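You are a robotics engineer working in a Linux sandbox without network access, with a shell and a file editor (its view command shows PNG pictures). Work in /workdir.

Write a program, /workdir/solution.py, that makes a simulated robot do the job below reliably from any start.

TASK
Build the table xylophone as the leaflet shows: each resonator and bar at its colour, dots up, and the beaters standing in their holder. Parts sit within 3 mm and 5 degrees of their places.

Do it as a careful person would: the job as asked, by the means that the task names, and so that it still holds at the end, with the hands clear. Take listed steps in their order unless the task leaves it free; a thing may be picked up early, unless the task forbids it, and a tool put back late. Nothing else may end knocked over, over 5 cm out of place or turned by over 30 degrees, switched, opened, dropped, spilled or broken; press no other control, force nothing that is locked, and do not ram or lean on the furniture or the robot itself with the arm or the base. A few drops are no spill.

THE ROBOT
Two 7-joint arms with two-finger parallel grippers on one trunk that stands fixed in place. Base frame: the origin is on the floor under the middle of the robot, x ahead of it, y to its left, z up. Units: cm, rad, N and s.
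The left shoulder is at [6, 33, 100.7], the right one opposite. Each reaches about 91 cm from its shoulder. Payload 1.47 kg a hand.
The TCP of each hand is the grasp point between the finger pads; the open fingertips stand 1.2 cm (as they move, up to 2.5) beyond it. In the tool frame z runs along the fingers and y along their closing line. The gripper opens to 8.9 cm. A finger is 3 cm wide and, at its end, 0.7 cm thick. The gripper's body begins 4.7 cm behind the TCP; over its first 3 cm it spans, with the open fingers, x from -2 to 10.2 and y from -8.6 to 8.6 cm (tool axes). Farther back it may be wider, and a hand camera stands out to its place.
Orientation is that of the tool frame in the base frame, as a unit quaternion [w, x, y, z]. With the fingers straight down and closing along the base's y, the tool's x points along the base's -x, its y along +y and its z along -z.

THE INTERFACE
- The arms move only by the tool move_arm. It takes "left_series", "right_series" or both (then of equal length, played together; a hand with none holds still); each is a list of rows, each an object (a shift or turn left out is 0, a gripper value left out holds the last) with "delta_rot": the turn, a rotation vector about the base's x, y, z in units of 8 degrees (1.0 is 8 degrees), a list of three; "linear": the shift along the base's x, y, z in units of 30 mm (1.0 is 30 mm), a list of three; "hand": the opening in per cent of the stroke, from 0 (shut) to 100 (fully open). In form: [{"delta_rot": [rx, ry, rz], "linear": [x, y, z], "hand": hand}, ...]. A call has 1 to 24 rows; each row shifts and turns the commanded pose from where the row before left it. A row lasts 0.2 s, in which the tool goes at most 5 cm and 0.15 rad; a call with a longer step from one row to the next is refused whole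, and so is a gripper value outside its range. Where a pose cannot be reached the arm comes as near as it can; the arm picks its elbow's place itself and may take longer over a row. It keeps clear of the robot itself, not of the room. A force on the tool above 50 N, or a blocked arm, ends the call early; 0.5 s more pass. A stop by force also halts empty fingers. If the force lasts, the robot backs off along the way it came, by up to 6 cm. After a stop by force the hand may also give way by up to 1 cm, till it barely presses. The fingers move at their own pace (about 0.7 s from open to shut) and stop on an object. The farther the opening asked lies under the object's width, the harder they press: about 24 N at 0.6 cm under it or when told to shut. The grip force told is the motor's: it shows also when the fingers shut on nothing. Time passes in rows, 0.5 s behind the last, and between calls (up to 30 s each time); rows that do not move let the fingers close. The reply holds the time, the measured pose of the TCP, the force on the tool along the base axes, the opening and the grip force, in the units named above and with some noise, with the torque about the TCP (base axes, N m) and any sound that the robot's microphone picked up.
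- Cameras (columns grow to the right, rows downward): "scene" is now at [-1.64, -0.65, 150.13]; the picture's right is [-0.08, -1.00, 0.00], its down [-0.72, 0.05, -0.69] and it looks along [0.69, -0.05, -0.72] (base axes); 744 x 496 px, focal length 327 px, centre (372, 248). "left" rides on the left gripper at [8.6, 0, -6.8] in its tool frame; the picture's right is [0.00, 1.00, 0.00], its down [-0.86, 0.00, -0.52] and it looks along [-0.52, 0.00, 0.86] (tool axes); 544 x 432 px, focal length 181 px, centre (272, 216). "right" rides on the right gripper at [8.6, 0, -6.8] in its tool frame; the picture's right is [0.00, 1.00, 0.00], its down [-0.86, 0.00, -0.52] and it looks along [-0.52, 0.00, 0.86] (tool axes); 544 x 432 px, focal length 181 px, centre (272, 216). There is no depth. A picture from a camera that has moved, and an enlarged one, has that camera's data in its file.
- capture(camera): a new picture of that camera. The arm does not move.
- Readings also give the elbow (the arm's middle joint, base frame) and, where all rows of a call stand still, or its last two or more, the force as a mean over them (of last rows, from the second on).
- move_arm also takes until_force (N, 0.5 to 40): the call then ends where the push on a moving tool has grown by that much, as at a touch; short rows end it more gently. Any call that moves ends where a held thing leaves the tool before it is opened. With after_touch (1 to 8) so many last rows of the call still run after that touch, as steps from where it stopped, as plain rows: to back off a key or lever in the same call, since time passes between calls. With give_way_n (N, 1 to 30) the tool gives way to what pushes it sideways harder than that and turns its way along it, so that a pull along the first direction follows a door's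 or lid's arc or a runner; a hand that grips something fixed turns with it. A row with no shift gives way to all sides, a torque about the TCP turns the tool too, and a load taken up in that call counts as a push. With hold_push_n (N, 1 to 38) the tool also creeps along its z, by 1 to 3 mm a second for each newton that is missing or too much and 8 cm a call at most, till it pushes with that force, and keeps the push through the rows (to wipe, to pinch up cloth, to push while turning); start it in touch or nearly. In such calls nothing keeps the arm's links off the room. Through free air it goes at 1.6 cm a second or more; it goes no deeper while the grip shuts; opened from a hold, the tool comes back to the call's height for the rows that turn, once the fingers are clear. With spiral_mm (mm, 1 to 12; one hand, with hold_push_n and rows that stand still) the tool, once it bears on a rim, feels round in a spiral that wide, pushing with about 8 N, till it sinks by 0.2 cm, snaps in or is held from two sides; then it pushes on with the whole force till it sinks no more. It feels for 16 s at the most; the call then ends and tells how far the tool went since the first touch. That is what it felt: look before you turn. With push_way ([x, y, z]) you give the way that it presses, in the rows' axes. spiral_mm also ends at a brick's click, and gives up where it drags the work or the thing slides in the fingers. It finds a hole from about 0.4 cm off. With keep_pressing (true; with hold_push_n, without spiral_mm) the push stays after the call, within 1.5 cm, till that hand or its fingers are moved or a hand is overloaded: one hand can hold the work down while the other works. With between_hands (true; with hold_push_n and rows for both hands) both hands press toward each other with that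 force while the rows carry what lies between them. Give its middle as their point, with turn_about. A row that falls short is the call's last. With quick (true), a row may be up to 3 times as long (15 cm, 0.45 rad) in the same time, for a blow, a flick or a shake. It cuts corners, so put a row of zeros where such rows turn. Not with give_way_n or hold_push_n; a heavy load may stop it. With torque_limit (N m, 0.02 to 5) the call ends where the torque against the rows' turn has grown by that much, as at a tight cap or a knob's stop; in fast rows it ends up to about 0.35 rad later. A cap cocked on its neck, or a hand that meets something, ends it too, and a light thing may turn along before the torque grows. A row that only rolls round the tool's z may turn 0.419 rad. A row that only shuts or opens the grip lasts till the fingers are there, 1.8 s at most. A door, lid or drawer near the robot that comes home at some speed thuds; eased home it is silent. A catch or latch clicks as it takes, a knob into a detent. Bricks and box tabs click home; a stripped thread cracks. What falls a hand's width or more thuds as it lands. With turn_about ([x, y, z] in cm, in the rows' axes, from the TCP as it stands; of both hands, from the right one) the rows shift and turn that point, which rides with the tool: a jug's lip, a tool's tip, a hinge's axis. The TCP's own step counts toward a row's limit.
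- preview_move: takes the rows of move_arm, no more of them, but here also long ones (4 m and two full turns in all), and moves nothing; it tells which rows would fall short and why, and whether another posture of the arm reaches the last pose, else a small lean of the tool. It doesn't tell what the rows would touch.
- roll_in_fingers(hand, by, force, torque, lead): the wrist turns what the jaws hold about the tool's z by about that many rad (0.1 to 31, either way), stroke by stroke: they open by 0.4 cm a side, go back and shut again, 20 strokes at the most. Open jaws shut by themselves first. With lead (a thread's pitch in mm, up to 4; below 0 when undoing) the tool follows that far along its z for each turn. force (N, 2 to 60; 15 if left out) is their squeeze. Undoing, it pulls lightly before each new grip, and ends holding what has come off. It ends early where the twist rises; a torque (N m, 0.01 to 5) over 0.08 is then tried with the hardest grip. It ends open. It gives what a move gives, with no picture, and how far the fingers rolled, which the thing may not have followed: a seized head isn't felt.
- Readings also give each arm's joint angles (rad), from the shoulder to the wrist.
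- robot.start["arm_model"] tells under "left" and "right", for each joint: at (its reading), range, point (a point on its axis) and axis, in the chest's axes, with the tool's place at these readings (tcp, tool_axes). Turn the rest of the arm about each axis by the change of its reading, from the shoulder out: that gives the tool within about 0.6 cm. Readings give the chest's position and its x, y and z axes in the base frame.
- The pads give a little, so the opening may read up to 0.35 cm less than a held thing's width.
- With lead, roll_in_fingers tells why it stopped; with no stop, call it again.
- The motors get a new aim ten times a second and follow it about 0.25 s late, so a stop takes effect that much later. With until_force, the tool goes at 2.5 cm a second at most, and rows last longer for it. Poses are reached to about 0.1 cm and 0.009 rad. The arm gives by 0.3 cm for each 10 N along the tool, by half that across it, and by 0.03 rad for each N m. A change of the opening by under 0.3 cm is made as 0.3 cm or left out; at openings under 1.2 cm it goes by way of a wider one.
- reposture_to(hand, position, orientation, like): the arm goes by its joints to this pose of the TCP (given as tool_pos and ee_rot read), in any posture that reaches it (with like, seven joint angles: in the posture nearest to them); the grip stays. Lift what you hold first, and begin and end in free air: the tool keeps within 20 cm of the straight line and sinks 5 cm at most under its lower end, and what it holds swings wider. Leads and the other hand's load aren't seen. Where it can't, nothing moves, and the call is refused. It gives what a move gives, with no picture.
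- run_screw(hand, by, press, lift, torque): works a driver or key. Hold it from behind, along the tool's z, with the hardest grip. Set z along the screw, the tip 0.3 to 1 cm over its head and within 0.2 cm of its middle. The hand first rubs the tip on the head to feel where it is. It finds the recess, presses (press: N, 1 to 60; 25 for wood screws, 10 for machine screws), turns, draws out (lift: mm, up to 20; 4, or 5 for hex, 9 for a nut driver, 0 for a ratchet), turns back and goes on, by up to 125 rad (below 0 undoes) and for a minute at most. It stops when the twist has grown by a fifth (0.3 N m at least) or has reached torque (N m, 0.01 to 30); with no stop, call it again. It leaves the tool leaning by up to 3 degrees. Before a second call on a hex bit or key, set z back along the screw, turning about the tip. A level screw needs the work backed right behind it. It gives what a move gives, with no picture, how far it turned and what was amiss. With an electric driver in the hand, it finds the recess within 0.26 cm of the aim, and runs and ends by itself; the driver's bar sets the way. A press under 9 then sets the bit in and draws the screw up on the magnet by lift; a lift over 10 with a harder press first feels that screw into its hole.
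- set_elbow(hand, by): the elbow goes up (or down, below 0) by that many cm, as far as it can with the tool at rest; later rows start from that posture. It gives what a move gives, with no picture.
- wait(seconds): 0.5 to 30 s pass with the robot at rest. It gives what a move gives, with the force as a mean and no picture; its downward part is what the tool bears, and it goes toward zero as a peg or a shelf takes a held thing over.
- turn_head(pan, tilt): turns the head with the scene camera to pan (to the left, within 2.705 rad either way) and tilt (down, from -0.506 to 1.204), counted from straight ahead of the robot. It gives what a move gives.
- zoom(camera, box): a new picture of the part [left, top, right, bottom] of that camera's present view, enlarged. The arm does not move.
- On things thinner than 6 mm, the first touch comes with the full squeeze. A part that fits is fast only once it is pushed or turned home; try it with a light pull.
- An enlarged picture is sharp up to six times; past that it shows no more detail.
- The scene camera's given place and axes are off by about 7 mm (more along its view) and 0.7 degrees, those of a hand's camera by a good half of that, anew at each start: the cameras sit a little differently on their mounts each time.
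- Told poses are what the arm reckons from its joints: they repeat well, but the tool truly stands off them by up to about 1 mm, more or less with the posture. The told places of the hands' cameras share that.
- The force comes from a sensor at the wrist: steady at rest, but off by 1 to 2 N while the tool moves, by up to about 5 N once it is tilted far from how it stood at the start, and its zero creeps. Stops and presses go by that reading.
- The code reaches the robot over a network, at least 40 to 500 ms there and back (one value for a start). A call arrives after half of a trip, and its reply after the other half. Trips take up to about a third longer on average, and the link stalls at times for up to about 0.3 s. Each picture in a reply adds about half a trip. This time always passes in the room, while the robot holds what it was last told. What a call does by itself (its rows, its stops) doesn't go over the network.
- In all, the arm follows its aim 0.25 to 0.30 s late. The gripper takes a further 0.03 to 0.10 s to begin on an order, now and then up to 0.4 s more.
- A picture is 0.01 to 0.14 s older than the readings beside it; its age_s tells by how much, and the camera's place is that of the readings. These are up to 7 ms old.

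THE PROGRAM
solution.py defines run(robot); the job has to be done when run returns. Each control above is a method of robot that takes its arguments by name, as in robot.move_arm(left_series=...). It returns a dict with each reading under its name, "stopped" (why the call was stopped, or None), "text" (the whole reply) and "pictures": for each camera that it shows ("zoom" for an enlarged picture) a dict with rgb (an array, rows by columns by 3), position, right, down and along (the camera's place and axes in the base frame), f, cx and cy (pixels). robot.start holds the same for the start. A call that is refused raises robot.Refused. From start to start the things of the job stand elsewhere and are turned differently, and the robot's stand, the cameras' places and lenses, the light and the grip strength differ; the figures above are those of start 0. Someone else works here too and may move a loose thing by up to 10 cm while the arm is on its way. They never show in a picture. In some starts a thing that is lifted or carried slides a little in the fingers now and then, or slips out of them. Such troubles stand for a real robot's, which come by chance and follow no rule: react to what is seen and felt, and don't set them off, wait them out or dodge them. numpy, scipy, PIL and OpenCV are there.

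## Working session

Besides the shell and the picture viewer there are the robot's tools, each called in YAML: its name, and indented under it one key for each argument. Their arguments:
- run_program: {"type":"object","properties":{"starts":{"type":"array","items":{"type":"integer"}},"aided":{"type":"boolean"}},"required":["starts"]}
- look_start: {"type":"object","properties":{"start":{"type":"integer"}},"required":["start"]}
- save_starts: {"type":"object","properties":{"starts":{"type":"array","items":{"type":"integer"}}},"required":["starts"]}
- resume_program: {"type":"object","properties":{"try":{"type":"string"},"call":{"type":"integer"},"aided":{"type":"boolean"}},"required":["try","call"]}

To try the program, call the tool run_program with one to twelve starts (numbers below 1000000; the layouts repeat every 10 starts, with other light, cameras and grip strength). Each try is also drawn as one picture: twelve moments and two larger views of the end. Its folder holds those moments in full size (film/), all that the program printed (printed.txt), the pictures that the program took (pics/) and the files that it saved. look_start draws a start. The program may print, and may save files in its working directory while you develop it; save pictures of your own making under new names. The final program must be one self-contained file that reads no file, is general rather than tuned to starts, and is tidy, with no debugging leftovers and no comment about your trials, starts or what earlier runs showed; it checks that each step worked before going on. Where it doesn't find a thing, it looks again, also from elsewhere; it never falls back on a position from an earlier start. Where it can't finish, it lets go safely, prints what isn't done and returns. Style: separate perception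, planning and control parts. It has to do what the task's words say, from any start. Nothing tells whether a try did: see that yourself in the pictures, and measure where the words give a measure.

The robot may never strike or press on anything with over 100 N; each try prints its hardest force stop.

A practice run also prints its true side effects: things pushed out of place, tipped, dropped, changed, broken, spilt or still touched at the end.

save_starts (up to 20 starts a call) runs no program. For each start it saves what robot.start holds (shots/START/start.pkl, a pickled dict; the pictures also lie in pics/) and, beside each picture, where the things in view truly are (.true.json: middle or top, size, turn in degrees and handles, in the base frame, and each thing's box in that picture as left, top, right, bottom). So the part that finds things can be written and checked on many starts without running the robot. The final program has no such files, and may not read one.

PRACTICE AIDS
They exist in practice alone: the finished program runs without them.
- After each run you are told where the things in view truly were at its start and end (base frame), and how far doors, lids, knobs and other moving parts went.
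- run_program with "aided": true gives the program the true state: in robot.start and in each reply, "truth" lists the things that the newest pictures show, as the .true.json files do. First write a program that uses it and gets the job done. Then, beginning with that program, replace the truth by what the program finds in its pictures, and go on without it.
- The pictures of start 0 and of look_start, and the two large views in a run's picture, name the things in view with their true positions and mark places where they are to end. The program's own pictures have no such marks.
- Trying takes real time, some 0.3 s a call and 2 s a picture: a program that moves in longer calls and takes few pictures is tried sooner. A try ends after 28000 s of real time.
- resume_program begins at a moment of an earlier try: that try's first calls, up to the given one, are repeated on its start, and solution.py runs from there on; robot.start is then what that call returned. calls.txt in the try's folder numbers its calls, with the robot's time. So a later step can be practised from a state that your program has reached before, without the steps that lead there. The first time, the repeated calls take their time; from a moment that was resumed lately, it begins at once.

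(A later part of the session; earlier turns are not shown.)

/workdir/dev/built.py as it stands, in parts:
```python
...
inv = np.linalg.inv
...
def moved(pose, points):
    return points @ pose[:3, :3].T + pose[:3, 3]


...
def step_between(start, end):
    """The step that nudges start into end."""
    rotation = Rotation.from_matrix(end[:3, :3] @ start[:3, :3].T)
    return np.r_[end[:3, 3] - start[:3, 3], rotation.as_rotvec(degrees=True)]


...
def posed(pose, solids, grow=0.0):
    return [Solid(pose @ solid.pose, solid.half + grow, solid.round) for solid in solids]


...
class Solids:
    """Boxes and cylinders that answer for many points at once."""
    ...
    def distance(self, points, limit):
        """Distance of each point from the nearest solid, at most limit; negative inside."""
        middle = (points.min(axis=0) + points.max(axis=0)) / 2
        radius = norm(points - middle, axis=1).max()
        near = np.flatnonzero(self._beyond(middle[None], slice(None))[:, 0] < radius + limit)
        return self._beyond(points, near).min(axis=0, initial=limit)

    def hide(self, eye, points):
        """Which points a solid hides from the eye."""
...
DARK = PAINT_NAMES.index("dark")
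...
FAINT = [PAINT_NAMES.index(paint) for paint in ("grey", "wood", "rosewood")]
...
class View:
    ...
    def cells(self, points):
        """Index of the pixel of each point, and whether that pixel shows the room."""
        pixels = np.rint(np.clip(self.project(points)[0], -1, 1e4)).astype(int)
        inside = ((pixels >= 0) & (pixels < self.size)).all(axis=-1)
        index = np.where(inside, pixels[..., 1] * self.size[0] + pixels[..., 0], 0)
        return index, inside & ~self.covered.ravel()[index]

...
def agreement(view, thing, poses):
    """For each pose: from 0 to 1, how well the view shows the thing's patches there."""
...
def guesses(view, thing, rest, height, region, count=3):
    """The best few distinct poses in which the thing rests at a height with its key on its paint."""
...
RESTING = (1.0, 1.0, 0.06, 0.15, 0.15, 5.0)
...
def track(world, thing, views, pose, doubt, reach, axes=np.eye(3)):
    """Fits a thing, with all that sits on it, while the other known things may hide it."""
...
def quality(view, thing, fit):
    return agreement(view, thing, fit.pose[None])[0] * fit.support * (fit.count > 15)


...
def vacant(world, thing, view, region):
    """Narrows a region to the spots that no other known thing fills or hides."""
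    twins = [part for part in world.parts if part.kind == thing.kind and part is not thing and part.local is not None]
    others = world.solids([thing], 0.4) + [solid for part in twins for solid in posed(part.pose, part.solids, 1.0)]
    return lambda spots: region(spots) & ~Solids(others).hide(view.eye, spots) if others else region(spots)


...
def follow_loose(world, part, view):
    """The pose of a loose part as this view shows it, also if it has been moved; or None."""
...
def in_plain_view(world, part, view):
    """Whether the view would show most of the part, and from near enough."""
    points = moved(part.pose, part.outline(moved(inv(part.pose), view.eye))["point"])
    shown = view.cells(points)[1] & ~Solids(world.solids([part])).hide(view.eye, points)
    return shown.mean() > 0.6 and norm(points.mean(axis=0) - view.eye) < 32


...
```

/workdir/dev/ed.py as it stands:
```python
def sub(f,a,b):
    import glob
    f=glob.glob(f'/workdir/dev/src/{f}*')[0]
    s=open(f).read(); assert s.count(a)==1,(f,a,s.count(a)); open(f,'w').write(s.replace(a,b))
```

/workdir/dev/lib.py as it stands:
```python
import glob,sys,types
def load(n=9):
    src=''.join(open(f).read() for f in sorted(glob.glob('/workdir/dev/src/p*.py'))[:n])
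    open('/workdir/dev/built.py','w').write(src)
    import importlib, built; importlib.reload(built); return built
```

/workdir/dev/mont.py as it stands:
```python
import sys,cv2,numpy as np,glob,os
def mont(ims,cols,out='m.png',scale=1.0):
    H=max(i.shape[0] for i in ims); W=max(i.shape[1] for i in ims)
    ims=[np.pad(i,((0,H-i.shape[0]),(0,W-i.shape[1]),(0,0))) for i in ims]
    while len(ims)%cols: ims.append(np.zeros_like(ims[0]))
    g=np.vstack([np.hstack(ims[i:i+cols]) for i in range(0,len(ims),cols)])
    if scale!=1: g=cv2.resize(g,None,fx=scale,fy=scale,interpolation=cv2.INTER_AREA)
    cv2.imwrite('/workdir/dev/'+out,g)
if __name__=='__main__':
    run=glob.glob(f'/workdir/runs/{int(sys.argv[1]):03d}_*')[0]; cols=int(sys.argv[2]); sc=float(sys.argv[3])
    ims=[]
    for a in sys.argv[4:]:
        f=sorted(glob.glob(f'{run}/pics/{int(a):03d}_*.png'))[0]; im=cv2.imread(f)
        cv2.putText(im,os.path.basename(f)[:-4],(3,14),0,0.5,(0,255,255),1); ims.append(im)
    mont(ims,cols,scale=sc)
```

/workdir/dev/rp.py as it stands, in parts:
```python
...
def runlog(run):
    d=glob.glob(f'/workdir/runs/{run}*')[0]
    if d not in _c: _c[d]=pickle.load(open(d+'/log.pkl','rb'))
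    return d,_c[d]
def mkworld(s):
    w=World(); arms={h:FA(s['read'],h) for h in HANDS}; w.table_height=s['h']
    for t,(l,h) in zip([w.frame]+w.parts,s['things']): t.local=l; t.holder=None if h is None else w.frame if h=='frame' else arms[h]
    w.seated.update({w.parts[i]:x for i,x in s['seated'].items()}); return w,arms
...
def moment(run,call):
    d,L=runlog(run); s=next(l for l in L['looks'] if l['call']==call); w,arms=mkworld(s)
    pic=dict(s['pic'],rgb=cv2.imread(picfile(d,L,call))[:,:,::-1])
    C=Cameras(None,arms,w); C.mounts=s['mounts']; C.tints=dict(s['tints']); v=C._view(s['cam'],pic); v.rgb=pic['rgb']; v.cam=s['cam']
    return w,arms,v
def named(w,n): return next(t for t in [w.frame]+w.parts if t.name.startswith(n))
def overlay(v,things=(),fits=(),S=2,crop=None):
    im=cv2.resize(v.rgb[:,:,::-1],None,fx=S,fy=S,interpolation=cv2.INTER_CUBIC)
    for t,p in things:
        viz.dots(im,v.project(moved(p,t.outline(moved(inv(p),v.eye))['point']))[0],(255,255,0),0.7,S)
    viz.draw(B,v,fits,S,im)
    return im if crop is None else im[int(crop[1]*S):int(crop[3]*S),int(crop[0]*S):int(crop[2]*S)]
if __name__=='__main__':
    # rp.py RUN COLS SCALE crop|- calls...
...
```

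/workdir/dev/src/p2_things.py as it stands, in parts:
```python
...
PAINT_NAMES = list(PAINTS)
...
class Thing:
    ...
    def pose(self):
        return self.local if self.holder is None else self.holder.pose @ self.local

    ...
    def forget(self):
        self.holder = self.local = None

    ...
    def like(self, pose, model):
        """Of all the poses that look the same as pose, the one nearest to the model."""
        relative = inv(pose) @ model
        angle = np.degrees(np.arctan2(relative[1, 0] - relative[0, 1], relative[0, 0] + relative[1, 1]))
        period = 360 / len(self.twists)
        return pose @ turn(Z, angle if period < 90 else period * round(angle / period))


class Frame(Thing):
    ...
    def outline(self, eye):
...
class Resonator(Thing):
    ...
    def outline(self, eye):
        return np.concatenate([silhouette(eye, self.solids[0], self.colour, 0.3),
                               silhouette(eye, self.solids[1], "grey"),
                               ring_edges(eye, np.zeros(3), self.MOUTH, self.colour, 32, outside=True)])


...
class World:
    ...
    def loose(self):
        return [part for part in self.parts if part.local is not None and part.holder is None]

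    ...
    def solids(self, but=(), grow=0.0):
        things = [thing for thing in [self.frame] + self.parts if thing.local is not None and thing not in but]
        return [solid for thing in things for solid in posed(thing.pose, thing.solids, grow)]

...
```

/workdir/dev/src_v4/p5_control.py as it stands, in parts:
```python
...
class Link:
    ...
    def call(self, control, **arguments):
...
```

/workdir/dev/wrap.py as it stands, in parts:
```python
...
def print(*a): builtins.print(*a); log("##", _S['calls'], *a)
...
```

View /workdir/runs/022_start30/film.png

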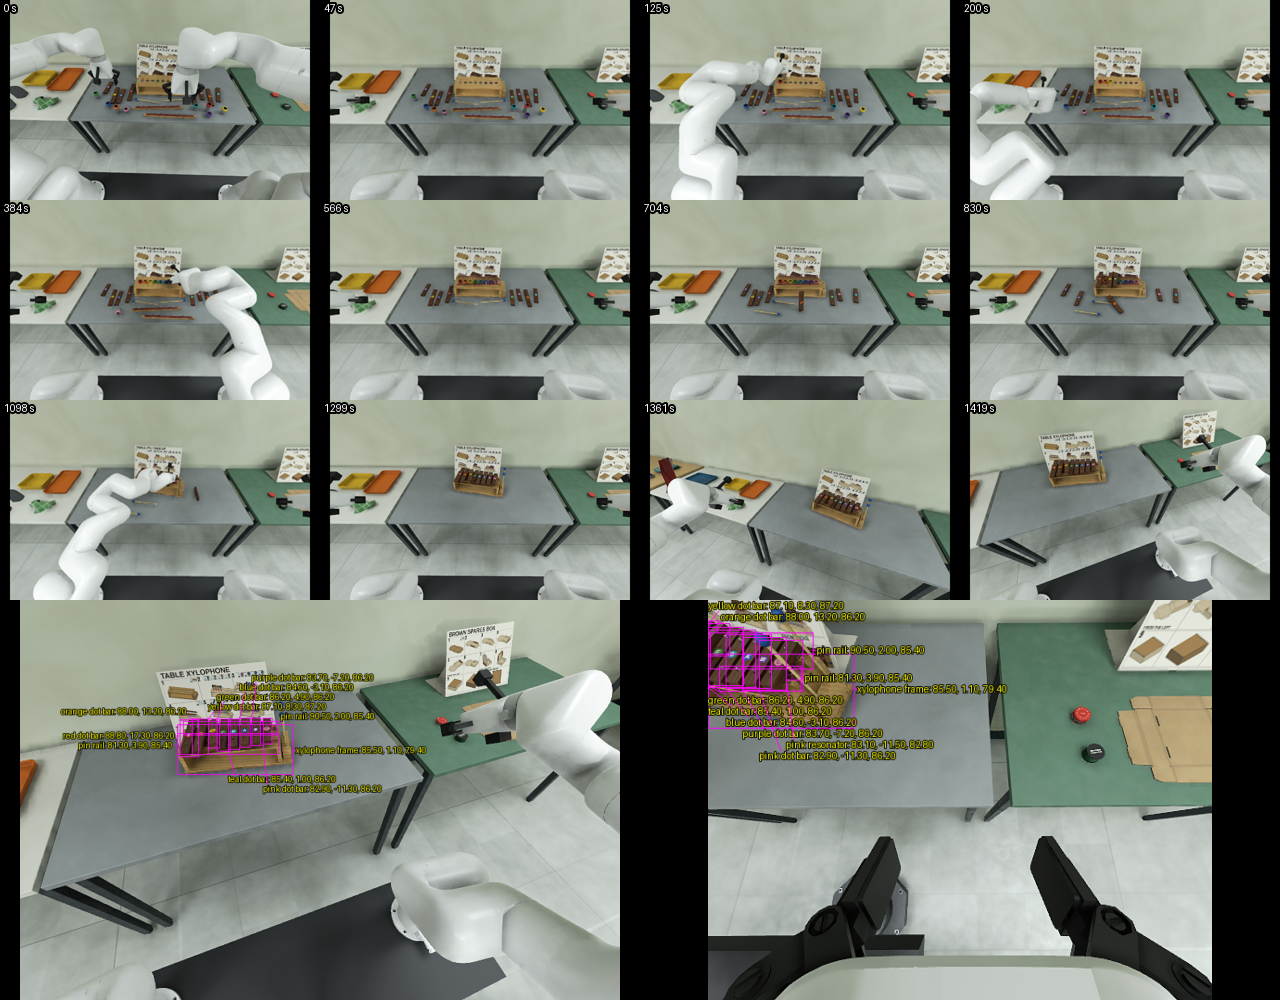

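```bash
cd /workdir/runs; sed -n '495,512p;595,634p' 022_start30/out.txt | cut -c1-200; grep -n -A24 'yellow bar left' 022_start30/out.txt | cut -c1-200 | head -40
```

```text
       follow_held orange bar [ 0.05  0.29 -0.03 -0.42  0.54 -0.  ] s0.94 n132
       SLID [ 0.02 -0.23 -0.19  0.   -0.67  0.09]
 357 t688 move r n2 [57.76 -1.71 85.65] az29.8 p33.7 r-0.4 w3.2 F[-2.9, 0.8, -0.3]   
 358 t690 move r n13 [57.86 -1.64 84.77] az30.1 p34.4 r-0.2 w3.2 F[-2.7, 0.9, 0.7] G stopped in row 10 (right hand): the force on the tool changed by as much as was asked; the commanded pose now lies 
 359 t692 move r n1 [57.86 -1.64 84.77] az30.1 p34.4 r-0.2 w4.51 F[-3.0, 0.8, 0.3]   
 360 t693 move r n4 [57.82 -1.68 88.79] az30.1 p34.4 r-0.2 w4.51 F[-3.0, 0.5, 0.4]   
 361 look right
       follow_loose orange bar [ 0.16 -0.04 -0.07 -0.29 -0.09 -1.84] s0.89 n178
## 361 SCRAMBLE no plan orange bar
-- scrambled
 362 t697 move r n10 [ 57.75  -1.74 106.07] az29.9 p34.3 r-0.2 w4.51 F[-2.7, 0.7, 0.5]   
 363 t702 repo r n0 [ 38.02 -56.   107.94] az-0.2 p44.9 r0.1 w4.51 F[-2.0, -0.2, 1.0]   
 365 look scene
 366 look scene
 367 look scene
 368 look scene
       follow_frame frame [-0.    0.   -0.02 -0.01  0.21 -0.01] s0.81 n1099
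== 368 cpu54 red bar left c0.2/0.0  pick [76.02 26.45 77.13] az-1.9 p55.9 r-0.0 o4.5 place [80.96 17.02 88.51] az-0.9 p55.8 r0.0
 426 t813 move r n5 [79.24  4.36 93.58] az-0.3 p55.9 r-0.2 w3.6 F[-2.1, -0.1, 1.2]   
 427 look right
       follow_frame frame [0.   0.01 0.03 0.03 0.16 0.02] s0.66 n744
       seated_pose green bar [-0.03  0.01  0.06 -0.   -0.02  0.06] s0.94 n161
== 427 cpu58 orange bar right c1.3/0.1 STAGE pick [67.97 -0.71 77.15] az-2.0 p56.0 r-0.0 o4.5 place [57.5  -2.42 86.43] az90.0 p34.0 r0.0
 428 t818 move r n12 [ 59.99   4.32 106.07] az-0.3 p55.9 r-0.2 w3.6 F[-2.3, 0.4, 1.0]   
 429 t819 repo r n0 [ 60.04  -0.73 106.05] az-1.9 p56.2 r-0.0 w3.6 F[-1.7, -0.2, 0.8]   
 430 t822 move r n10 [68.71 -0.07 91.93] az-1.7 p55.4 r-0.8 w4.51 F[-1.3, -1.0, 4.9]  stopped in row 10 (right hand): the force on the tool passed its limit at 64 N (the readings are from after the st
## 430 Trying again: the right arm didn't get through: stopped in row 10 (right hand): the force on the tool passed its limit at 64 N (the readings are from after the stop); the commanded pose is now 
 431 t824 move r n8 [ 59.85   0.06 105.89] az-1.4 p56.4 r-1.0 w4.51 F[-2.1, 0.2, 1.6]   
 432 t828 repo r n0 [ 38.02 -56.03 108.04] az-0.1 p45.0 r0.1 w4.51 F[-1.7, -0.2, 1.4]   
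 434 look scene
 435 look scene
 436 look scene
 437 look scene
       follow_frame frame [-0.02  0.03  0.07 -0.05  0.43 -0.28] s0.69 n1062
== 437 cpu59 orange bar left c1.2/0.0  pick [64.73  3.89 77.14] az32.6 p56.0 r0.0 o4.5 place [80.88 12.86 88.61] az-1.1 p55.6 r0.1
 438 t836 repo l n0 [ 59.98   3.9  106.  ] az32.5 p56.0 r0.1 w4.51 F[0.0, -0.4, -0.2]   
 439 t838 move l n9 [64.76  3.89 86.13] az32.6 p56.1 r0.0 w4.51 F[0.3, -0.4, -0.4]   
 440 look left
       follow_loose orange bar [-0.56  0.03  0.07  0.01 -0.01  1.89] s0.87 n138
 441 t841 move l n6 [64.21  3.95 79.73] az34.5 p56.1 r-0.1 w4.51 F[-0.1, -0.1, -0.5]   
 442 look left
       follow_loose orange bar [ 0.04  0.01  0.12  0.01 -0.02  0.3 ] s0.75 n112
 443 t843 move l n2 [64.31  3.91 79.82] az34.9 p56.0 r-0.1 w4.51 F[0.0, 0.0, -0.2]   
 444 t845 move l n8 [64.29  3.94 77.41] az34.9 p56.0 r-0.1 w4.51 F[-0.1, -0.4, -0.2] G  
 445 t846 move l n1 [64.28  3.93 77.41] az34.8 p56.1 r-0.0 w3.2 F[0.0, -0.5, 0.0]   
 446 t848 move l n3 [64.24  3.85 79.35] az34.9 p56.0 r-0.1 w3.2 F[-0.2, -0.4, -1.0]   
 447 t851 move l n14 [80.72 13.17 92.92] az0.2 p56.1 r-0.5 w3.2 F[-11.6, 5.7, 8.0]   
 448 t857 move l n24 [64.96  3.65 78.38] az31.3 p55.7 r0.6 w3.2 F[0.2, 0.0, 0.2]   
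 449 t859 move l n23 [64.89  3.56 77.89] az31.2 p55.6 r0.5 w3.2 F[-0.3, -0.5, 1.4] G stopped in row 5 (left hand): the force on the tool changed by as much as was asked; the commanded pose now lies on
 450 t860 move l n1 [64.89  3.57 77.88] az31.2 p55.6 r0.5 w4.51 F[-0.1, -0.5, -0.1]   
## 450 Trying again: the left arm didn't get through: out of reach.
 451 t864 move l n13 [ 59.93   3.59 106.04] az31.0 p55.6 r0.6 w4.51 F[0.0, -0.4, 0.2]   
 452 t868 repo l n0 [ 37.98  56.01 107.97] az-0.1 p45.0 r0.1 w4.51 F[0.4, -0.5, 0.3]   
 454 look scene
 455 look scene
 456 look scene
 457 look scene
       follow_frame frame [-0.19 -0.06  0.13  0.13  0.03  0.97] s0.08 n84
541:== 387 cpu56 yellow bar left c0.4/0.0  pick [72.   39.29 77.07] az0.4 p55.8 r0.0 o4.5 place [80.88  8.48 88.44] az-1.1 p56.0 r-0.0
542- 388 t742 move l n12 [ 60.05  16.84 106.06] az-1.4 p56.3 r0.0 w4.51 F[0.0, -0.3, 0.0]   
543- 389 t747 repo l n0 [ 60.01  39.32 106.01] az0.3 p55.9 r0.1 w4.51 F[-0.1, -0.1, -0.1]   
544- 390 t750 move l n10 [72.02 39.21 86.1 ] az0.4 p55.9 r0.1 w4.51 F[0.1, -0.3, -0.5]   
545- 391 look left
546-       follow_loose yellow bar [ 0.01  0.    0.02 -0.   -0.01 -0.01] s0.98 n176
547- 392 t753 move l n6 [72.   39.25 79.57] az0.3 p55.9 r0.1 w4.51 F[-0.5, 0.0, -0.2]   
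548- 393 look left
549-       follow_loose yellow bar [ 0.02 -0.03 -0.02  0.    0.04  0.06] s1.00 n158
550- 394 t754 move l n2 [71.99 39.25 79.58] az0.3 p55.9 r0.1 w4.51 F[-0.3, 0.2, 0.0]   
551- 395 t757 move l n8 [72.01 39.26 77.08] az0.3 p55.9 r0.1 w4.51 F[-0.1, 0.0, -0.2] G  
552- 396 t758 move l n1 [72.01 39.26 77.08] az0.3 p55.9 r0.1 w3.2 F[-0.2, 0.0, -0.1]   
553- 397 t760 move l n3 [72.01 39.25 79.03] az0.3 p55.8 r0.1 w3.2 F[-0.2, 0.4, -1.1]   
554- 398 t764 move l n18 [80.89  8.45 91.81] az-1.3 p55.8 r0.1 w3.2 F[0.3, -0.2, -1.1]   
555- 399 look left
556-       follow_held yellow bar [ 0.01 -0.01  0.02 -0.01 -0.29 -0.08] s0.96 n110
557-       follow_frame frame [-0.    0.05  0.    0.14  0.1   0.03] s0.81 n836
558- 400 t766 move l n2 [80.88  8.51 91.1 ] az-1.3 p55.8 r0.2 w3.2 F[0.0, 0.3, -1.2]   
559- 401 t769 move l n14 [80.83  8.54 88.56] az-1.1 p55.8 r0.1 w3.2 F[0.4, 0.1, -0.2] G  
560- 402 look left
561-       follow_held yellow bar [ 0.01 -0.01  0.02  0.   -0.35 -0.19] s0.97 n111
562- 403 t771 move l n1 [80.82  8.51 88.57] az-1.3 p56.0 r0.1 w4.51 F[-0.3, 0.0, -0.2]   
563- 404 t773 move l n5 [80.8   8.55 93.51] az-1.1 p55.8 r0.1 w4.51 F[0.1, 0.0, -0.4]   
564- 405 look left
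565-       follow_frame frame [ 0.    0.03 -0.03  0.15  0.13  0.03] s0.79 n812
```

```bash
cd /workdir/dev; cat > ov.py <<'E'
# ov.py RUN COLS SCALE crop|- calls...   overlay all loose parts as believed at the NEXT look
from rp import *
r=sys.argv[1]; d,L=runlog(r); crop=None if sys.argv[4]=='-' else list(map(int,sys.argv[4].split(','))); ims=[]
for c in map(int,sys.argv[5:]):
    w,a,v=moment(r,c); nxt=min([l for l in L['looks']+list(L['states'].values())+[L['end']] if l['call']>c or l['call']==c and 'cam' not in l],key=lambda l:l['call']); w2,_=mkworld(nxt)
    im=overlay(v,[(t,t.pose) for t in w2.loose()],S=float(sys.argv[3]),crop=crop).copy(); cv2.putText(im,str(c),(3,14),0,0.5,(0,255,255),1); ims.append(im)
mont(ims,int(sys.argv[2]))
E
grep -n -E 'look scene' ../runs/022_start30/out.txt | awk '{printf "%s ",$2}'; echo;  grep -n -E 'look scene' ../runs/022_start31/out.txt | awk '{printf "%s ",$2}' | cut -c1-400
```

```text
4 5 21 22 24 25 26 27 138 139 140 141 211 212 213 214 250 251 252 253 302 303 304 305 312 313 314 315 322 323 324 325 365 366 367 368 434 435 436 437 454 455 456 457 517 518 519 520 677 678 685 686 687 688 690 691 692 693 695 696 697 698 713 714 715 716 718 719 720 721 723 724 725 726 
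4 5 21 22 24 25 26 27 135 136 137 138 210 211 212 213 255 256 257 258 290 291 292 293 397 398 399 400 467 468 469 470 532 533 534 535 542 543 544 545 552 553 554 555 562 563 564 565 572 573 574 575 582 583 584 585 592 593 594 595 602 603 604 605 612 613 614 615 622 623 624 625 632 633 634 635 642 643 644 645 652 653 654 655 662 663 664 665 672 673 674 675 682 683 684 685 692 693 694 695 702 703 70
```

```bash
cd /workdir/dev; cat > ov.py <<'E'
# ov.py COLS SCALE crop|- RUN:call...   overlay all loose parts as believed at the next transfer/hand look
from rp import *
crop=None if sys.argv[3]=='-' else list(map(int,sys.argv[3].split(','))); ims=[]
for x in sys.argv[4:]:
    r,c=x.split(':'); c=int(c); d,L=runlog(r)
    w,a,v=moment(r,c); c2=[l for l in list(L['states'].values())+[L['end']] if l['call']>=c]
    if v.cam!='scene': c2+=[l for l in L['looks'] if l['call']>c]
    w2,_=mkworld(min(c2,key=lambda l:l['call']))
    im=overlay(v,[(t,t.pose) for t in w2.loose()],S=float(sys.argv[2]),crop=crop).copy(); cv2.putText(im,str(c),(3,14),0,0.5,(0,255,255),1); ims.append(im)
mont(ims,int(sys.argv[1]))
E
python3 ov.py 2 1 - 022_start30:366 022_start30:435 022_start31:535 022_start31:398
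```

```text
(no output)
```

View /workdir/dev/m.png

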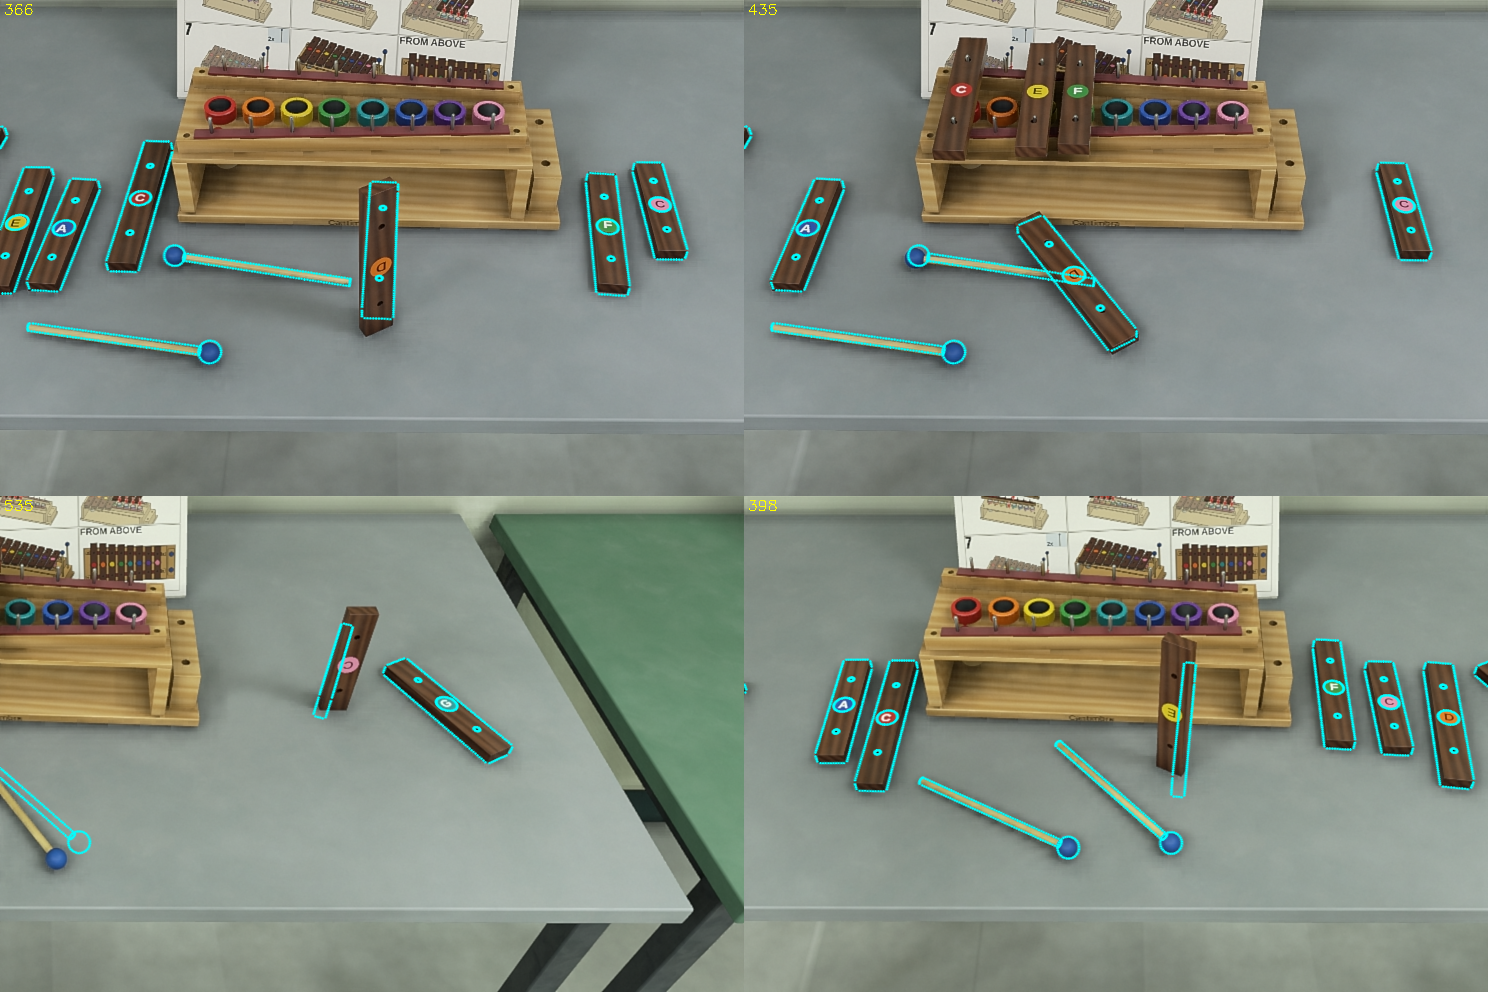

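```bash
cd /workdir/dev; python3 ov.py 3 1 - 022_start30:440 022_start30:442 022_start30:460 022_start30:207 022_start30:298 022_start30:308; sed -n '284,292p;414,421p;635,640p' ../runs/022_start30/out.txt | cut -c1-160
```

```text
== 202 cpu28 pink resonator left c2.4/0.3  pick [57.96 30.6  77.4 ] az-178.7 p16.6 r0.0 o5.0 place [ 80.51 -11.69  86.76] az-31.0 p66.0 r0.3
 203 t392 move r n12 [ 59.96  -8.74 106.06] az38.8 p49.7 r-0.1 w4.96 F[-4.2, 1.7, 0.1]   
 204 t395 repo r n0 [ 38.1  -55.97 108.02] az-0.2 p45.0 r0.1 w4.96 F[-2.1, -0.2, 0.6]   
 205 t399 repo l n0 [ 57.96  30.56 106.02] az-179.4 p16.6 r-0.2 w3.87 F[-0.1, 0.1, -0.3]   
 206 t402 move l n9 [57.97 30.67 86.36] az-177.8 p16.7 r0.3 w4.99 F[-0.2, -0.1, 0.1]   
 207 look left
       follow_loose pink resonator [ 0.29 -0.07  0.01  0.18  0.01 -1.4 ] s0.47 n51
       follow_loose pink resonator [ 0.13 -0.06 -0.14  0.04  5.53 -1.21] s0.49 n53
## 207 Trying again: things aren't where they were.
== 293 cpu39 beater 1 left c2.4/0.3 STAGE pick [67.41 13.47 77.04] az-98.3 p29.9 r-0.0 o2.4 place [62.36 11.89 77.22] az40.0 p30.0 r0.0
 294 t562 move r n11 [ 60.02   2.39 105.99] az1.9 p58.6 r0.2 w6.16 F[-2.3, 0.5, 1.1]   
 295 t566 repo r n0 [ 38.   -55.99 107.98] az-0.1 p45.1 r-0.0 w6.16 F[-1.6, -0.1, 0.7]   
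 296 t570 repo l n0 [ 60.02  13.48 106.01] az-98.1 p30.0 r-0.1 w6.16 F[0.1, 0.0, -0.5]   
 297 t572 move l n10 [67.39 13.44 85.98] az-98.4 p30.0 r0.0 w2.37 F[0.5, 0.2, -0.4]   
 298 look left
       follow_loose beater 1 [ 0.1  -0.16 -0.02  0.02  0.02 -0.47] s0.76 n104
## 298 Trying again: things aren't where they were.
== 457 cpu63 orange bar left c1.2/0.1  pick [63.68  2.88 77.15] az29.5 p56.0 r0.0 o4.5 place [85.21 13.91 88.67] az-11.4 p55.6 r0.0
 458 t878 repo l n0 [ 60.04   2.82 106.04] az29.7 p55.7 r-0.1 w4.51 F[-0.1, -0.2, 0.3]   
 459 t881 move l n9 [63.63  2.95 86.11] az29.3 p56.2 r0.1 w4.51 F[-0.2, -0.3, -0.5]   
 460 look left
       follow_loose orange bar [-0.58  0.02  0.09  0.01 -0.01  1.7 ] s0.82 n147
 461 t883 move l n6 [63.12  2.87 79.75] az31.2 p56.2 r0.2 w4.51 F[-0.1, -0.6, -0.1]   
```

View /workdir/dev/m.png

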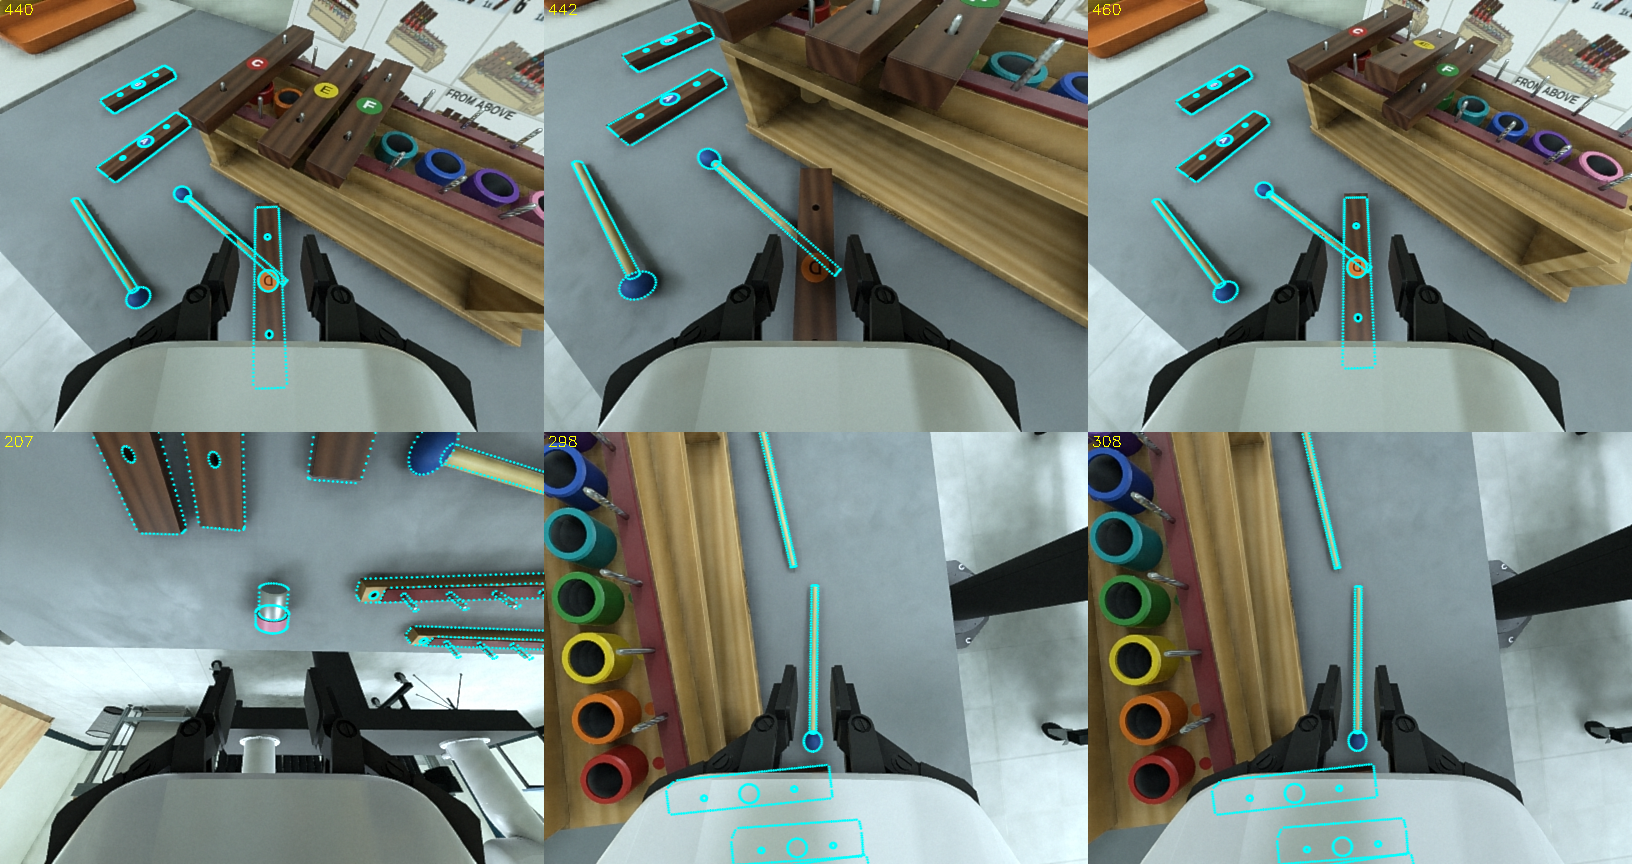

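```bash
cd /workdir/dev; cat > t43.py <<'E'
from rp import *
def patches(v,t,pose):
    o=[]
    for pa in list(t.patches):
        keep=t.patches; t.patches=[pa]; o.append(round(float(agreement(v,t,pose[None])[0]),2)); t.patches=keep
    return o
if __name__=='__main__':
  for x in sys.argv[1:]:
    r,c,n=x.split(':'); w,a,v=moment(r,int(c)); part=named(w,n)
    for t in [part]+[o for o in w.loose() if o is not part and in_plain_view(w,o,v)]:
        f=track(w,t,[v],t.pose,RESTING,.6); p=follow_loose(w,t,v)
        print(c,t.name,f"s{f.support:.2f} n{f.count} q{quality(v,t,f):.2f}",patches(v,t,f.pose),None if p is None else step_between(t.pose,t.like(p,t.pose)))
E
python3 t43.py "022_start30:298:beater 1" "022_start30:308:beater 1" "022_start30:207:pink res" "022_start31:206:pink res" "022_start34:172:blue res" "022_start31:538:teal bar" "022_start31:286:pin rail 1" "022_start34:268:pin rail 2" "022_start34:465:orange bar" "022_start34:662:teal bar"
```

```text
298 beater 1 s0.76 n104 q0.78 [1.03, 1.03, 1.03] [ 0.1  -0.16 -0.02  0.02  0.02 -0.47]
298 beater 2 s0.68 n66 q0.56 [0.58, 1.0, 0.97] [-0.09 -1.32 -0.25 -9.23 -0.82 -0.39]
308 beater 1 s0.74 n109 q0.76 [1.03, 1.03, 1.03] [-0.01 -0.   -0.01  0.01 -0.01  0.11]
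308 beater 2 s0.64 n63 q0.53 [0.58, 1.0, 0.97] [  0.04  -1.79  -0.53 -15.42  -1.35  -0.49]
207 pink resonator s0.47 n51 q0.40 [0.47, 1.02, 1.03, 1.03, 0.78, 1.03, 0.0] [  -1.4    -0.03   -0.01   -1.27 -160.62   36.58]
206 pink resonator s0.50 n55 q0.45 [0.54, 1.03, 1.03, 1.03, 0.78, 1.03, 0.0] [  -1.61   -0.12   -0.01    5.25 -158.47   44.01]
172 blue resonator s0.42 n46 q0.35 [0.34, 1.03, 1.03, 1.03, 0.79, 1.03, 0.0] [  -1.9    -0.09   -0.03    4.03 -166.66   24.36]
172 pink resonator s0.88 n96 q0.86 [1.03, 1.03, 1.03, 1.03, 0.84, 0.91, 0.0] [-0.01 -0.05  0.01  0.01  0.01 -0.  ]
538 teal bar s1.00 n184 q0.99 [1.03, 0.96, 0.0, 0.0, 0.0, 0.0] [ 0.02  0.15  0.04  0.   -0.   -0.03]
538 pink bar s0.11 n2 q0.00 [0.0, 0.0, 0.03, 0.2, 0.2, 0.0] [ -2.19   6.44   0.   162.68  77.01   0.02]
286 pin rail 1 s0.64 n159 q0.42 [0.5, 0.41, 1.03, 0.0, 0.88, 0.0] None
286 beater 2 s1.00 n120 q0.83 [0.58, 1.0, 0.97] [ 0.01 -0.    0.03 -0.03  0.01  0.04]
268 pin rail 2 s0.81 n172 q0.74 [0.71, 1.03, 1.03, 0.0, 0.0, 0.0] [-0.23  0.12 -0.07  0.06 -0.01  0.67]
268 beater 1 s0.79 n119 q0.81 [1.03, 1.03, 1.03] [ 0.01 -0.04 -0.05  0.03 -0.02  0.74]
268 beater 2 s0.63 n87 q0.63 [1.03, 0.97, 1.0] [-0.04  0.14  0.05 -8.61 -0.94 -1.61]
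465 orange bar s0.72 n123 q0.71 [1.03, 0.96, 0.0, 0.0, 0.0, 0.0] [-0.48  0.35  0.01  0.01  0.04  0.19]
465 green bar s0.00 n0 q0.00 [0.0, 0.0, 0.25, 0.27, 0.0, 0.03] [-8.7   8.96  0.    0.   -0.   39.96]
465 pink bar s0.99 n183 q0.98 [1.03, 1.03, 0.0, 0.0, 0.0, 0.89] [-0.1   0.29 -0.07  0.    0.04 -0.16]
662 teal bar s0.75 n156 q0.13 [0.03, 1.03, 0.0, 0.0, 0.0, 0.0] [  2.28   6.43  -6.81  33.21 -93.59  74.31]
```

```bash
cd /workdir/dev; export OMP_NUM_THREADS=1; cat > /tmp/e.py <<'E'
from ed import sub
sub('p2','(-self.THICKNESS / 2 * Z, "rosewood")]','(np.array([2.5, 0, -self.THICKNESS / 2]), "rosewood")]')
E
PYTHONPATH=. python3 /tmp/e.py; cat > t44.py <<'E'
from rp import *
from t43 import patches
def cover(w,t,v,f):
    P=moved(f.pose,t.outline(moved(inv(f.pose),v.eye))['point']); sh=v.cells(P)[1]&~Solids(w.solids([t])+posed(f.pose,t.solids,-0.04)).hide(v.eye,P); return f.count/max(sh.sum(),1)
for x in sys.argv[1:]:
    r,cs,n=x.split(':'); print(x)
    for c in cs.split(','):
      w,a,v=moment(r,int(c)); t=named(w,n); t.forget()
      for i,rest in enumerate(t.rests):
        for sc,pose in guesses(v,t,rest,w.table_height,vacant(w,t,v,within_reach)):
            f=track(w,t,[v],pose,RESTING,.7); q=quality(v,t,f)
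            if q>0.3: print(f"  {c} rest{i} {f.pose[:2,3]} z{f.pose[:3,2]} a{sc:.2f} s{f.support:.2f} n{f.count} q{q:.2f} cov{cover(w,t,v,f):.2f}")
E
python3 t44.py "022_start30:366:orange bar" "022_start31:398:yellow bar" "022_start31:535:pink bar" "021_start32:573:blue bar" "021_start37:390:yellow bar" "022_start30:139,140:pink res" "022_start34:139,140:blue res" "022_start31:256:pin rail 1"
```

```text
022_start30:366:orange bar
  366 rest0 [67.16 -0.67] z[0. 0. 1.] a0.99 s0.53 n67 q0.48 cov0.34
  366 rest0 [67.7 -0.7] z[-0. -0.  1.] a0.74 s0.56 n70 q0.43 cov0.36
  366 rest1 [70.65 -0.8 ] z[-0.  0. -1.] a1.03 s0.80 n49 q0.81 cov0.41
  366 rest1 [70.64 -0.01] z[ 0. -0. -1.] a1.01 s0.84 n58 q0.84 cov0.46
  366 rest1 [68.99 -0.04] z[ 0. -0. -1.] a0.99 s0.64 n61 q0.60 cov0.41
  366 rest2 [65.75 -0.83] z[0.04 1.   0.  ] a1.03 s0.98 n49 q0.85 cov0.36
  366 rest2 [65.68  1.49] z[-0.02  1.    0.  ] a1.03 s0.95 n60 q0.98 cov0.41
  366 rest2 [68.95  0.15] z[ 0.02 -1.    0.  ] a1.03 s0.97 n62 q0.92 cov0.49
  366 rest3 [59.44 -0.71] z[-0.85 -0.52 -0.  ] a1.03 s0.99 n226 q1.02 cov0.99
  366 rest3 [61.12  1.1 ] z[0.16 0.99 0.  ] a1.03 s0.99 n72 q1.02 cov0.46
  366 rest3 [61.11  1.19] z[0.11 0.99 0.  ] a1.03 s0.96 n69 q0.99 cov0.44
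022_start31:398:yellow bar
  398 rest0 [74.6  -6.58] z[-0. -0.  1.] a0.66 s0.45 n18 q0.38 cov0.17
  398 rest1 [105.34 -10.56] z[-0.  0. -1.] a0.85 s0.48 n25 q0.34 cov0.15
  398 rest1 [70.87 -6.12] z[ 0.  0. -1.] a0.85 s0.64 n32 q0.54 cov0.28
  398 rest1 [69.06 -6.01] z[-0.  0. -1.] a0.85 s0.45 n27 q0.36 cov0.19
  398 rest2 [75.55 -7.28] z[0.12 0.99 0.  ] a1.03 s0.82 n28 q0.85 cov0.42
  398 rest2 [72.52 -6.91] z[0.12 0.99 0.  ] a1.03 s0.89 n25 q0.92 cov0.29
  398 rest2 [73.43 -4.63] z[ 0.06  1.   -0.  ] a1.03 s0.96 n22 q0.99 cov0.27
  398 rest3 [72.15 -4.34] z[ 0.03  1.   -0.  ] a1.03 s0.89 n16 q0.79 cov0.11
  398 rest3 [68.08 -6.25] z[ 0.21  0.98 -0.  ] a1.03 s0.93 n62 q0.95 cov0.41
  398 rest3 [69.82 -6.59] z[ 0.11  0.99 -0.  ] a1.03 s0.98 n55 q1.01 cov0.37
022_start31:535:pink bar
  535 rest0 [ 82.89 -39.09] z[-0.  0.  1.] a1.03 s0.51 n65 q0.53 cov0.33
  535 rest0 [ 82.74 -39.01] z[-0.  0.  1.] a0.82 s0.51 n65 q0.53 cov0.33
  535 rest1 [ 87.65 -40.64] z[ 0. -0. -1.] a1.03 s0.63 n55 q0.62 cov0.35
  535 rest1 [ 85.16 -39.67] z[ 0.  0. -1.] a0.96 s0.48 n43 q0.39 cov0.28
  535 rest1 [ 88.28 -41.46] z[-0. -0. -1.] a0.94 s0.48 n44 q0.43 cov0.28
  535 rest2 [ 80.61 -35.85] z[ 0.4   0.92 -0.  ] a1.03 s0.96 n49 q0.99 cov0.40
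  535 rest2 [ 80.66 -38.24] z[ 0.43  0.9  -0.  ] a1.03 s0.98 n46 q0.89 cov0.37
  535 rest2 [ 83.52 -37.11] z[0.4  0.92 0.  ] a1.03 s0.98 n61 q1.01 cov0.49
  535 rest3 [ 78.36 -34.98] z[0.34 0.94 0.  ] a1.03 s0.96 n54 q0.99 cov0.44
  535 rest3 [ 76.58 -36.27] z[-1.    0.01 -0.  ] a1.03 s1.00 n193 q1.03 cov0.98
  535 rest3 [ 79.69 -35.72] z[ 0.53  0.85 -0.  ] a1.03 s1.00 n49 q1.03 cov0.40
021_start32:573:blue bar
  573 rest1 [76.44 40.14] z[-0. -0. -1.] a1.03 s1.00 n166 q1.02 cov1.00
  573 rest1 [76.44 40.14] z[-0. -0. -1.] a1.01 s1.00 n166 q1.02 cov1.00
  573 rest1 [74.28 39.97] z[ 0. -0. -1.] a0.94 s0.74 n93 q0.68 cov0.56
  573 rest2 [74.18 40.17] z[-0.16  0.99 -0.  ] a1.03 s0.60 n18 q0.62 cov0.13
  573 rest3 [70.15 18.36] z[-0.06 -1.   -0.  ] a0.74 s0.90 n27 q0.39 cov0.30
021_start37:390:yellow bar
  390 rest1 [72.79 46.52] z[ 0. -0. -1.] a1.03 s0.99 n140 q1.02 cov0.77
  390 rest1 [72.8  46.52] z[ 0. -0. -1.] a0.99 s0.99 n141 q1.02 cov0.77
  390 rest2 [70.72 45.93] z[-0.15  0.99 -0.  ] a1.03 s0.48 n16 q0.46 cov0.10
022_start30:139,140:pink res
  139 rest1 [57.   30.58] z[0.99 0.01 0.13] a0.99 s0.77 n48 q0.71 cov0.48
  140 rest1 [57.   30.58] z[0.99 0.02 0.13] a1.00 s0.78 n50 q0.74 cov0.50
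022_start34:139,140:blue res
  139 rest1 [57.28 35.71] z[0.99 0.04 0.1 ] a1.00 s0.88 n50 q0.85 cov0.49
  139 rest2 [57.41 36.16] z[ 0. -0. -1.] a0.84 s0.54 n31 q0.41 cov0.32
  140 rest1 [57.25 35.7 ] z[0.99 0.04 0.1 ] a1.00 s0.79 n45 q0.77 cov0.44
  140 rest1 [57.27 35.8 ] z[0.99 0.1  0.1 ] a0.85 s0.79 n45 q0.76 cov0.44
  140 rest2 [57.37 36.13] z[ 0.  0. -1.] a0.85 s0.56 n32 q0.43 cov0.31
022_start31:256:pin rail 1
  256 rest1 [53.47 12.13] z[1.   0.01 0.  ] a1.03 s0.56 n93 q0.58 cov0.37
  256 rest1 [53.46 13.65] z[ 1.    0.01 -0.  ] a0.96 s0.52 n78 q0.50 cov0.31
  256 rest1 [53.48 10.45] z[ 1.    0.01 -0.  ] a0.96 s0.51 n74 q0.48 cov0.29
```

```bash
cd /workdir/dev; export OMP_NUM_THREADS=1; cat > /tmp/e.py <<'E'
from ed import sub
sub('p3','''FAINT = [PAINT_NAMES.index(paint) for paint in ("grey", "wood", "rosewood")]''','''FAINT = [PAINT_NAMES.index(paint) for paint in ("grey", "wood", "rosewood")]''')
sub('p3','''Marks = namedtuple("Marks", "view points pixels normals sought")''','''# sought: how many edges ought to be found anywhere; plain: how many against the bare table.
Marks = namedtuple("Marks", "view points pixels normals sought plain")''')
sub('p3','pixels, normals, 0)','pixels, normals, 0, 0)')
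sub('p3','''int((good | ~np.isin(outline["paint"], FAINT)).sum()))''','''(good | ~np.isin(outline["paint"], FAINT)).sum(), (good | (outline["paint"] != GREY)).sum())''')
sub('p3','DARK = PAINT_NAMES.index("dark")','GREY, DARK = PAINT_NAMES.index("grey"), PAINT_NAMES.index("dark")')
sub('p3','"pose support count marks"','"pose support cover count marks"')
sub('p3','count / max(sum(m.sought for m in marks), 1), count, marks)','count / max(sum(m.sought for m in marks), 1), count / max(sum(m.plain for m in marks), 1), count, marks)')
E
PYTHONPATH=. python3 /tmp/e.py; cat > t45.py <<'E'
# cover statistics for true loose poses
from rp import *
from collections import defaultdict
D=defaultdict(list)
for r in sys.argv[1:]:
    d,L=runlog(r); first=min(L['states']); w,_=mkworld(L['states'][first])
    V=[moment(r,l['call'])[2] for l in L['looks'] if l['cam']=='scene' and l['pic']['f']>500 and l['call']<=first][-3:]
    for p in w.loose():
        F=[(quality(v,p,f),f) for v in V for f in [track(w,p,[v],p.pose,RESTING,.5)]]; q,f=max(F,key=lambda x:x[0]*np.sqrt(x[1].count)); D['scene',type(p).__name__].append((q,f.support,f.cover))
    for c,s in L['states'].items():
        looks=[l for l in L['looks'] if l['call']>c][:2]
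        for l in looks:
            if l['cam']=='scene': continue
            w,a,v=moment(r,l['call']); T=a[l['cam']].pose
            if not w.loose() or any(p.holder in a.values() for p in w.parts): continue
            p=min(w.loose(),key=lambda p:Solids(posed(p.pose,p.solids)).distance((T[:3,3]*(1,1,0)+(0,0,76))[None],20)[0]); f=track(w,p,[v],p.pose,RESTING,.6)
            D['hand',type(p).__name__].append((quality(v,p,f),f.support,f.cover))
for k,x in sorted(D.items()): print(k,len(x),*[np.percentile(c,(0,3,10,50)) for c in np.array(x).T])
E
python3 t45.py 021_start3{0,1,2,3,4,5,6,7,8,9}; python3 t44.py "022_start31:256:pin rail 1"
```

```text
('hand', 'Bar') 148 [0.76 0.9  0.93 0.97] [0.8  0.94 0.95 0.99] [0.8  0.93 0.94 0.99]
('hand', 'Beater') 64 [0.68 0.73 0.79 0.87] [0.69 0.71 0.78 0.93] [0.59 0.59 0.64 0.84]
('hand', 'Rail') 36 [0.58 0.59 0.64 0.73] [0.64 0.65 0.7  0.81] [0.5  0.52 0.56 0.64]
('hand', 'Resonator') 172 [0.75 0.89 0.95 1.02] [0.73 0.87 0.94 1.  ] [0.73 0.87 0.94 1.  ]
('scene', 'Bar') 80 [0.79 0.86 0.95 1.02] [0.87 0.98 0.99 1.  ] [0.83 0.92 0.94 0.99]
('scene', 'Beater') 20 [0.74 0.75 0.77 0.86] [0.72 0.73 0.75 0.84] [0.65 0.66 0.67 0.8 ]
('scene', 'Rail') 20 [0.93 0.94 0.96 0.97] [0.91 0.91 0.93 0.95] [0.88 0.9  0.91 0.94]
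('scene', 'Resonator') 80 [0.45 0.74 0.79 0.91] [0.51 0.77 0.83 0.93] [0.51 0.77 0.83 0.93]
022_start31:256:pin rail 1
  256 rest1 [53.47 12.13] z[1.   0.01 0.  ] a1.03 s0.56 n93 q0.58 cov0.37
  256 rest1 [53.46 13.65] z[ 1.    0.01 -0.  ] a0.96 s0.52 n78 q0.50 cov0.31
  256 rest1 [53.48 10.45] z[ 1.    0.01 -0.  ] a0.96 s0.51 n74 q0.48 cov0.29
```

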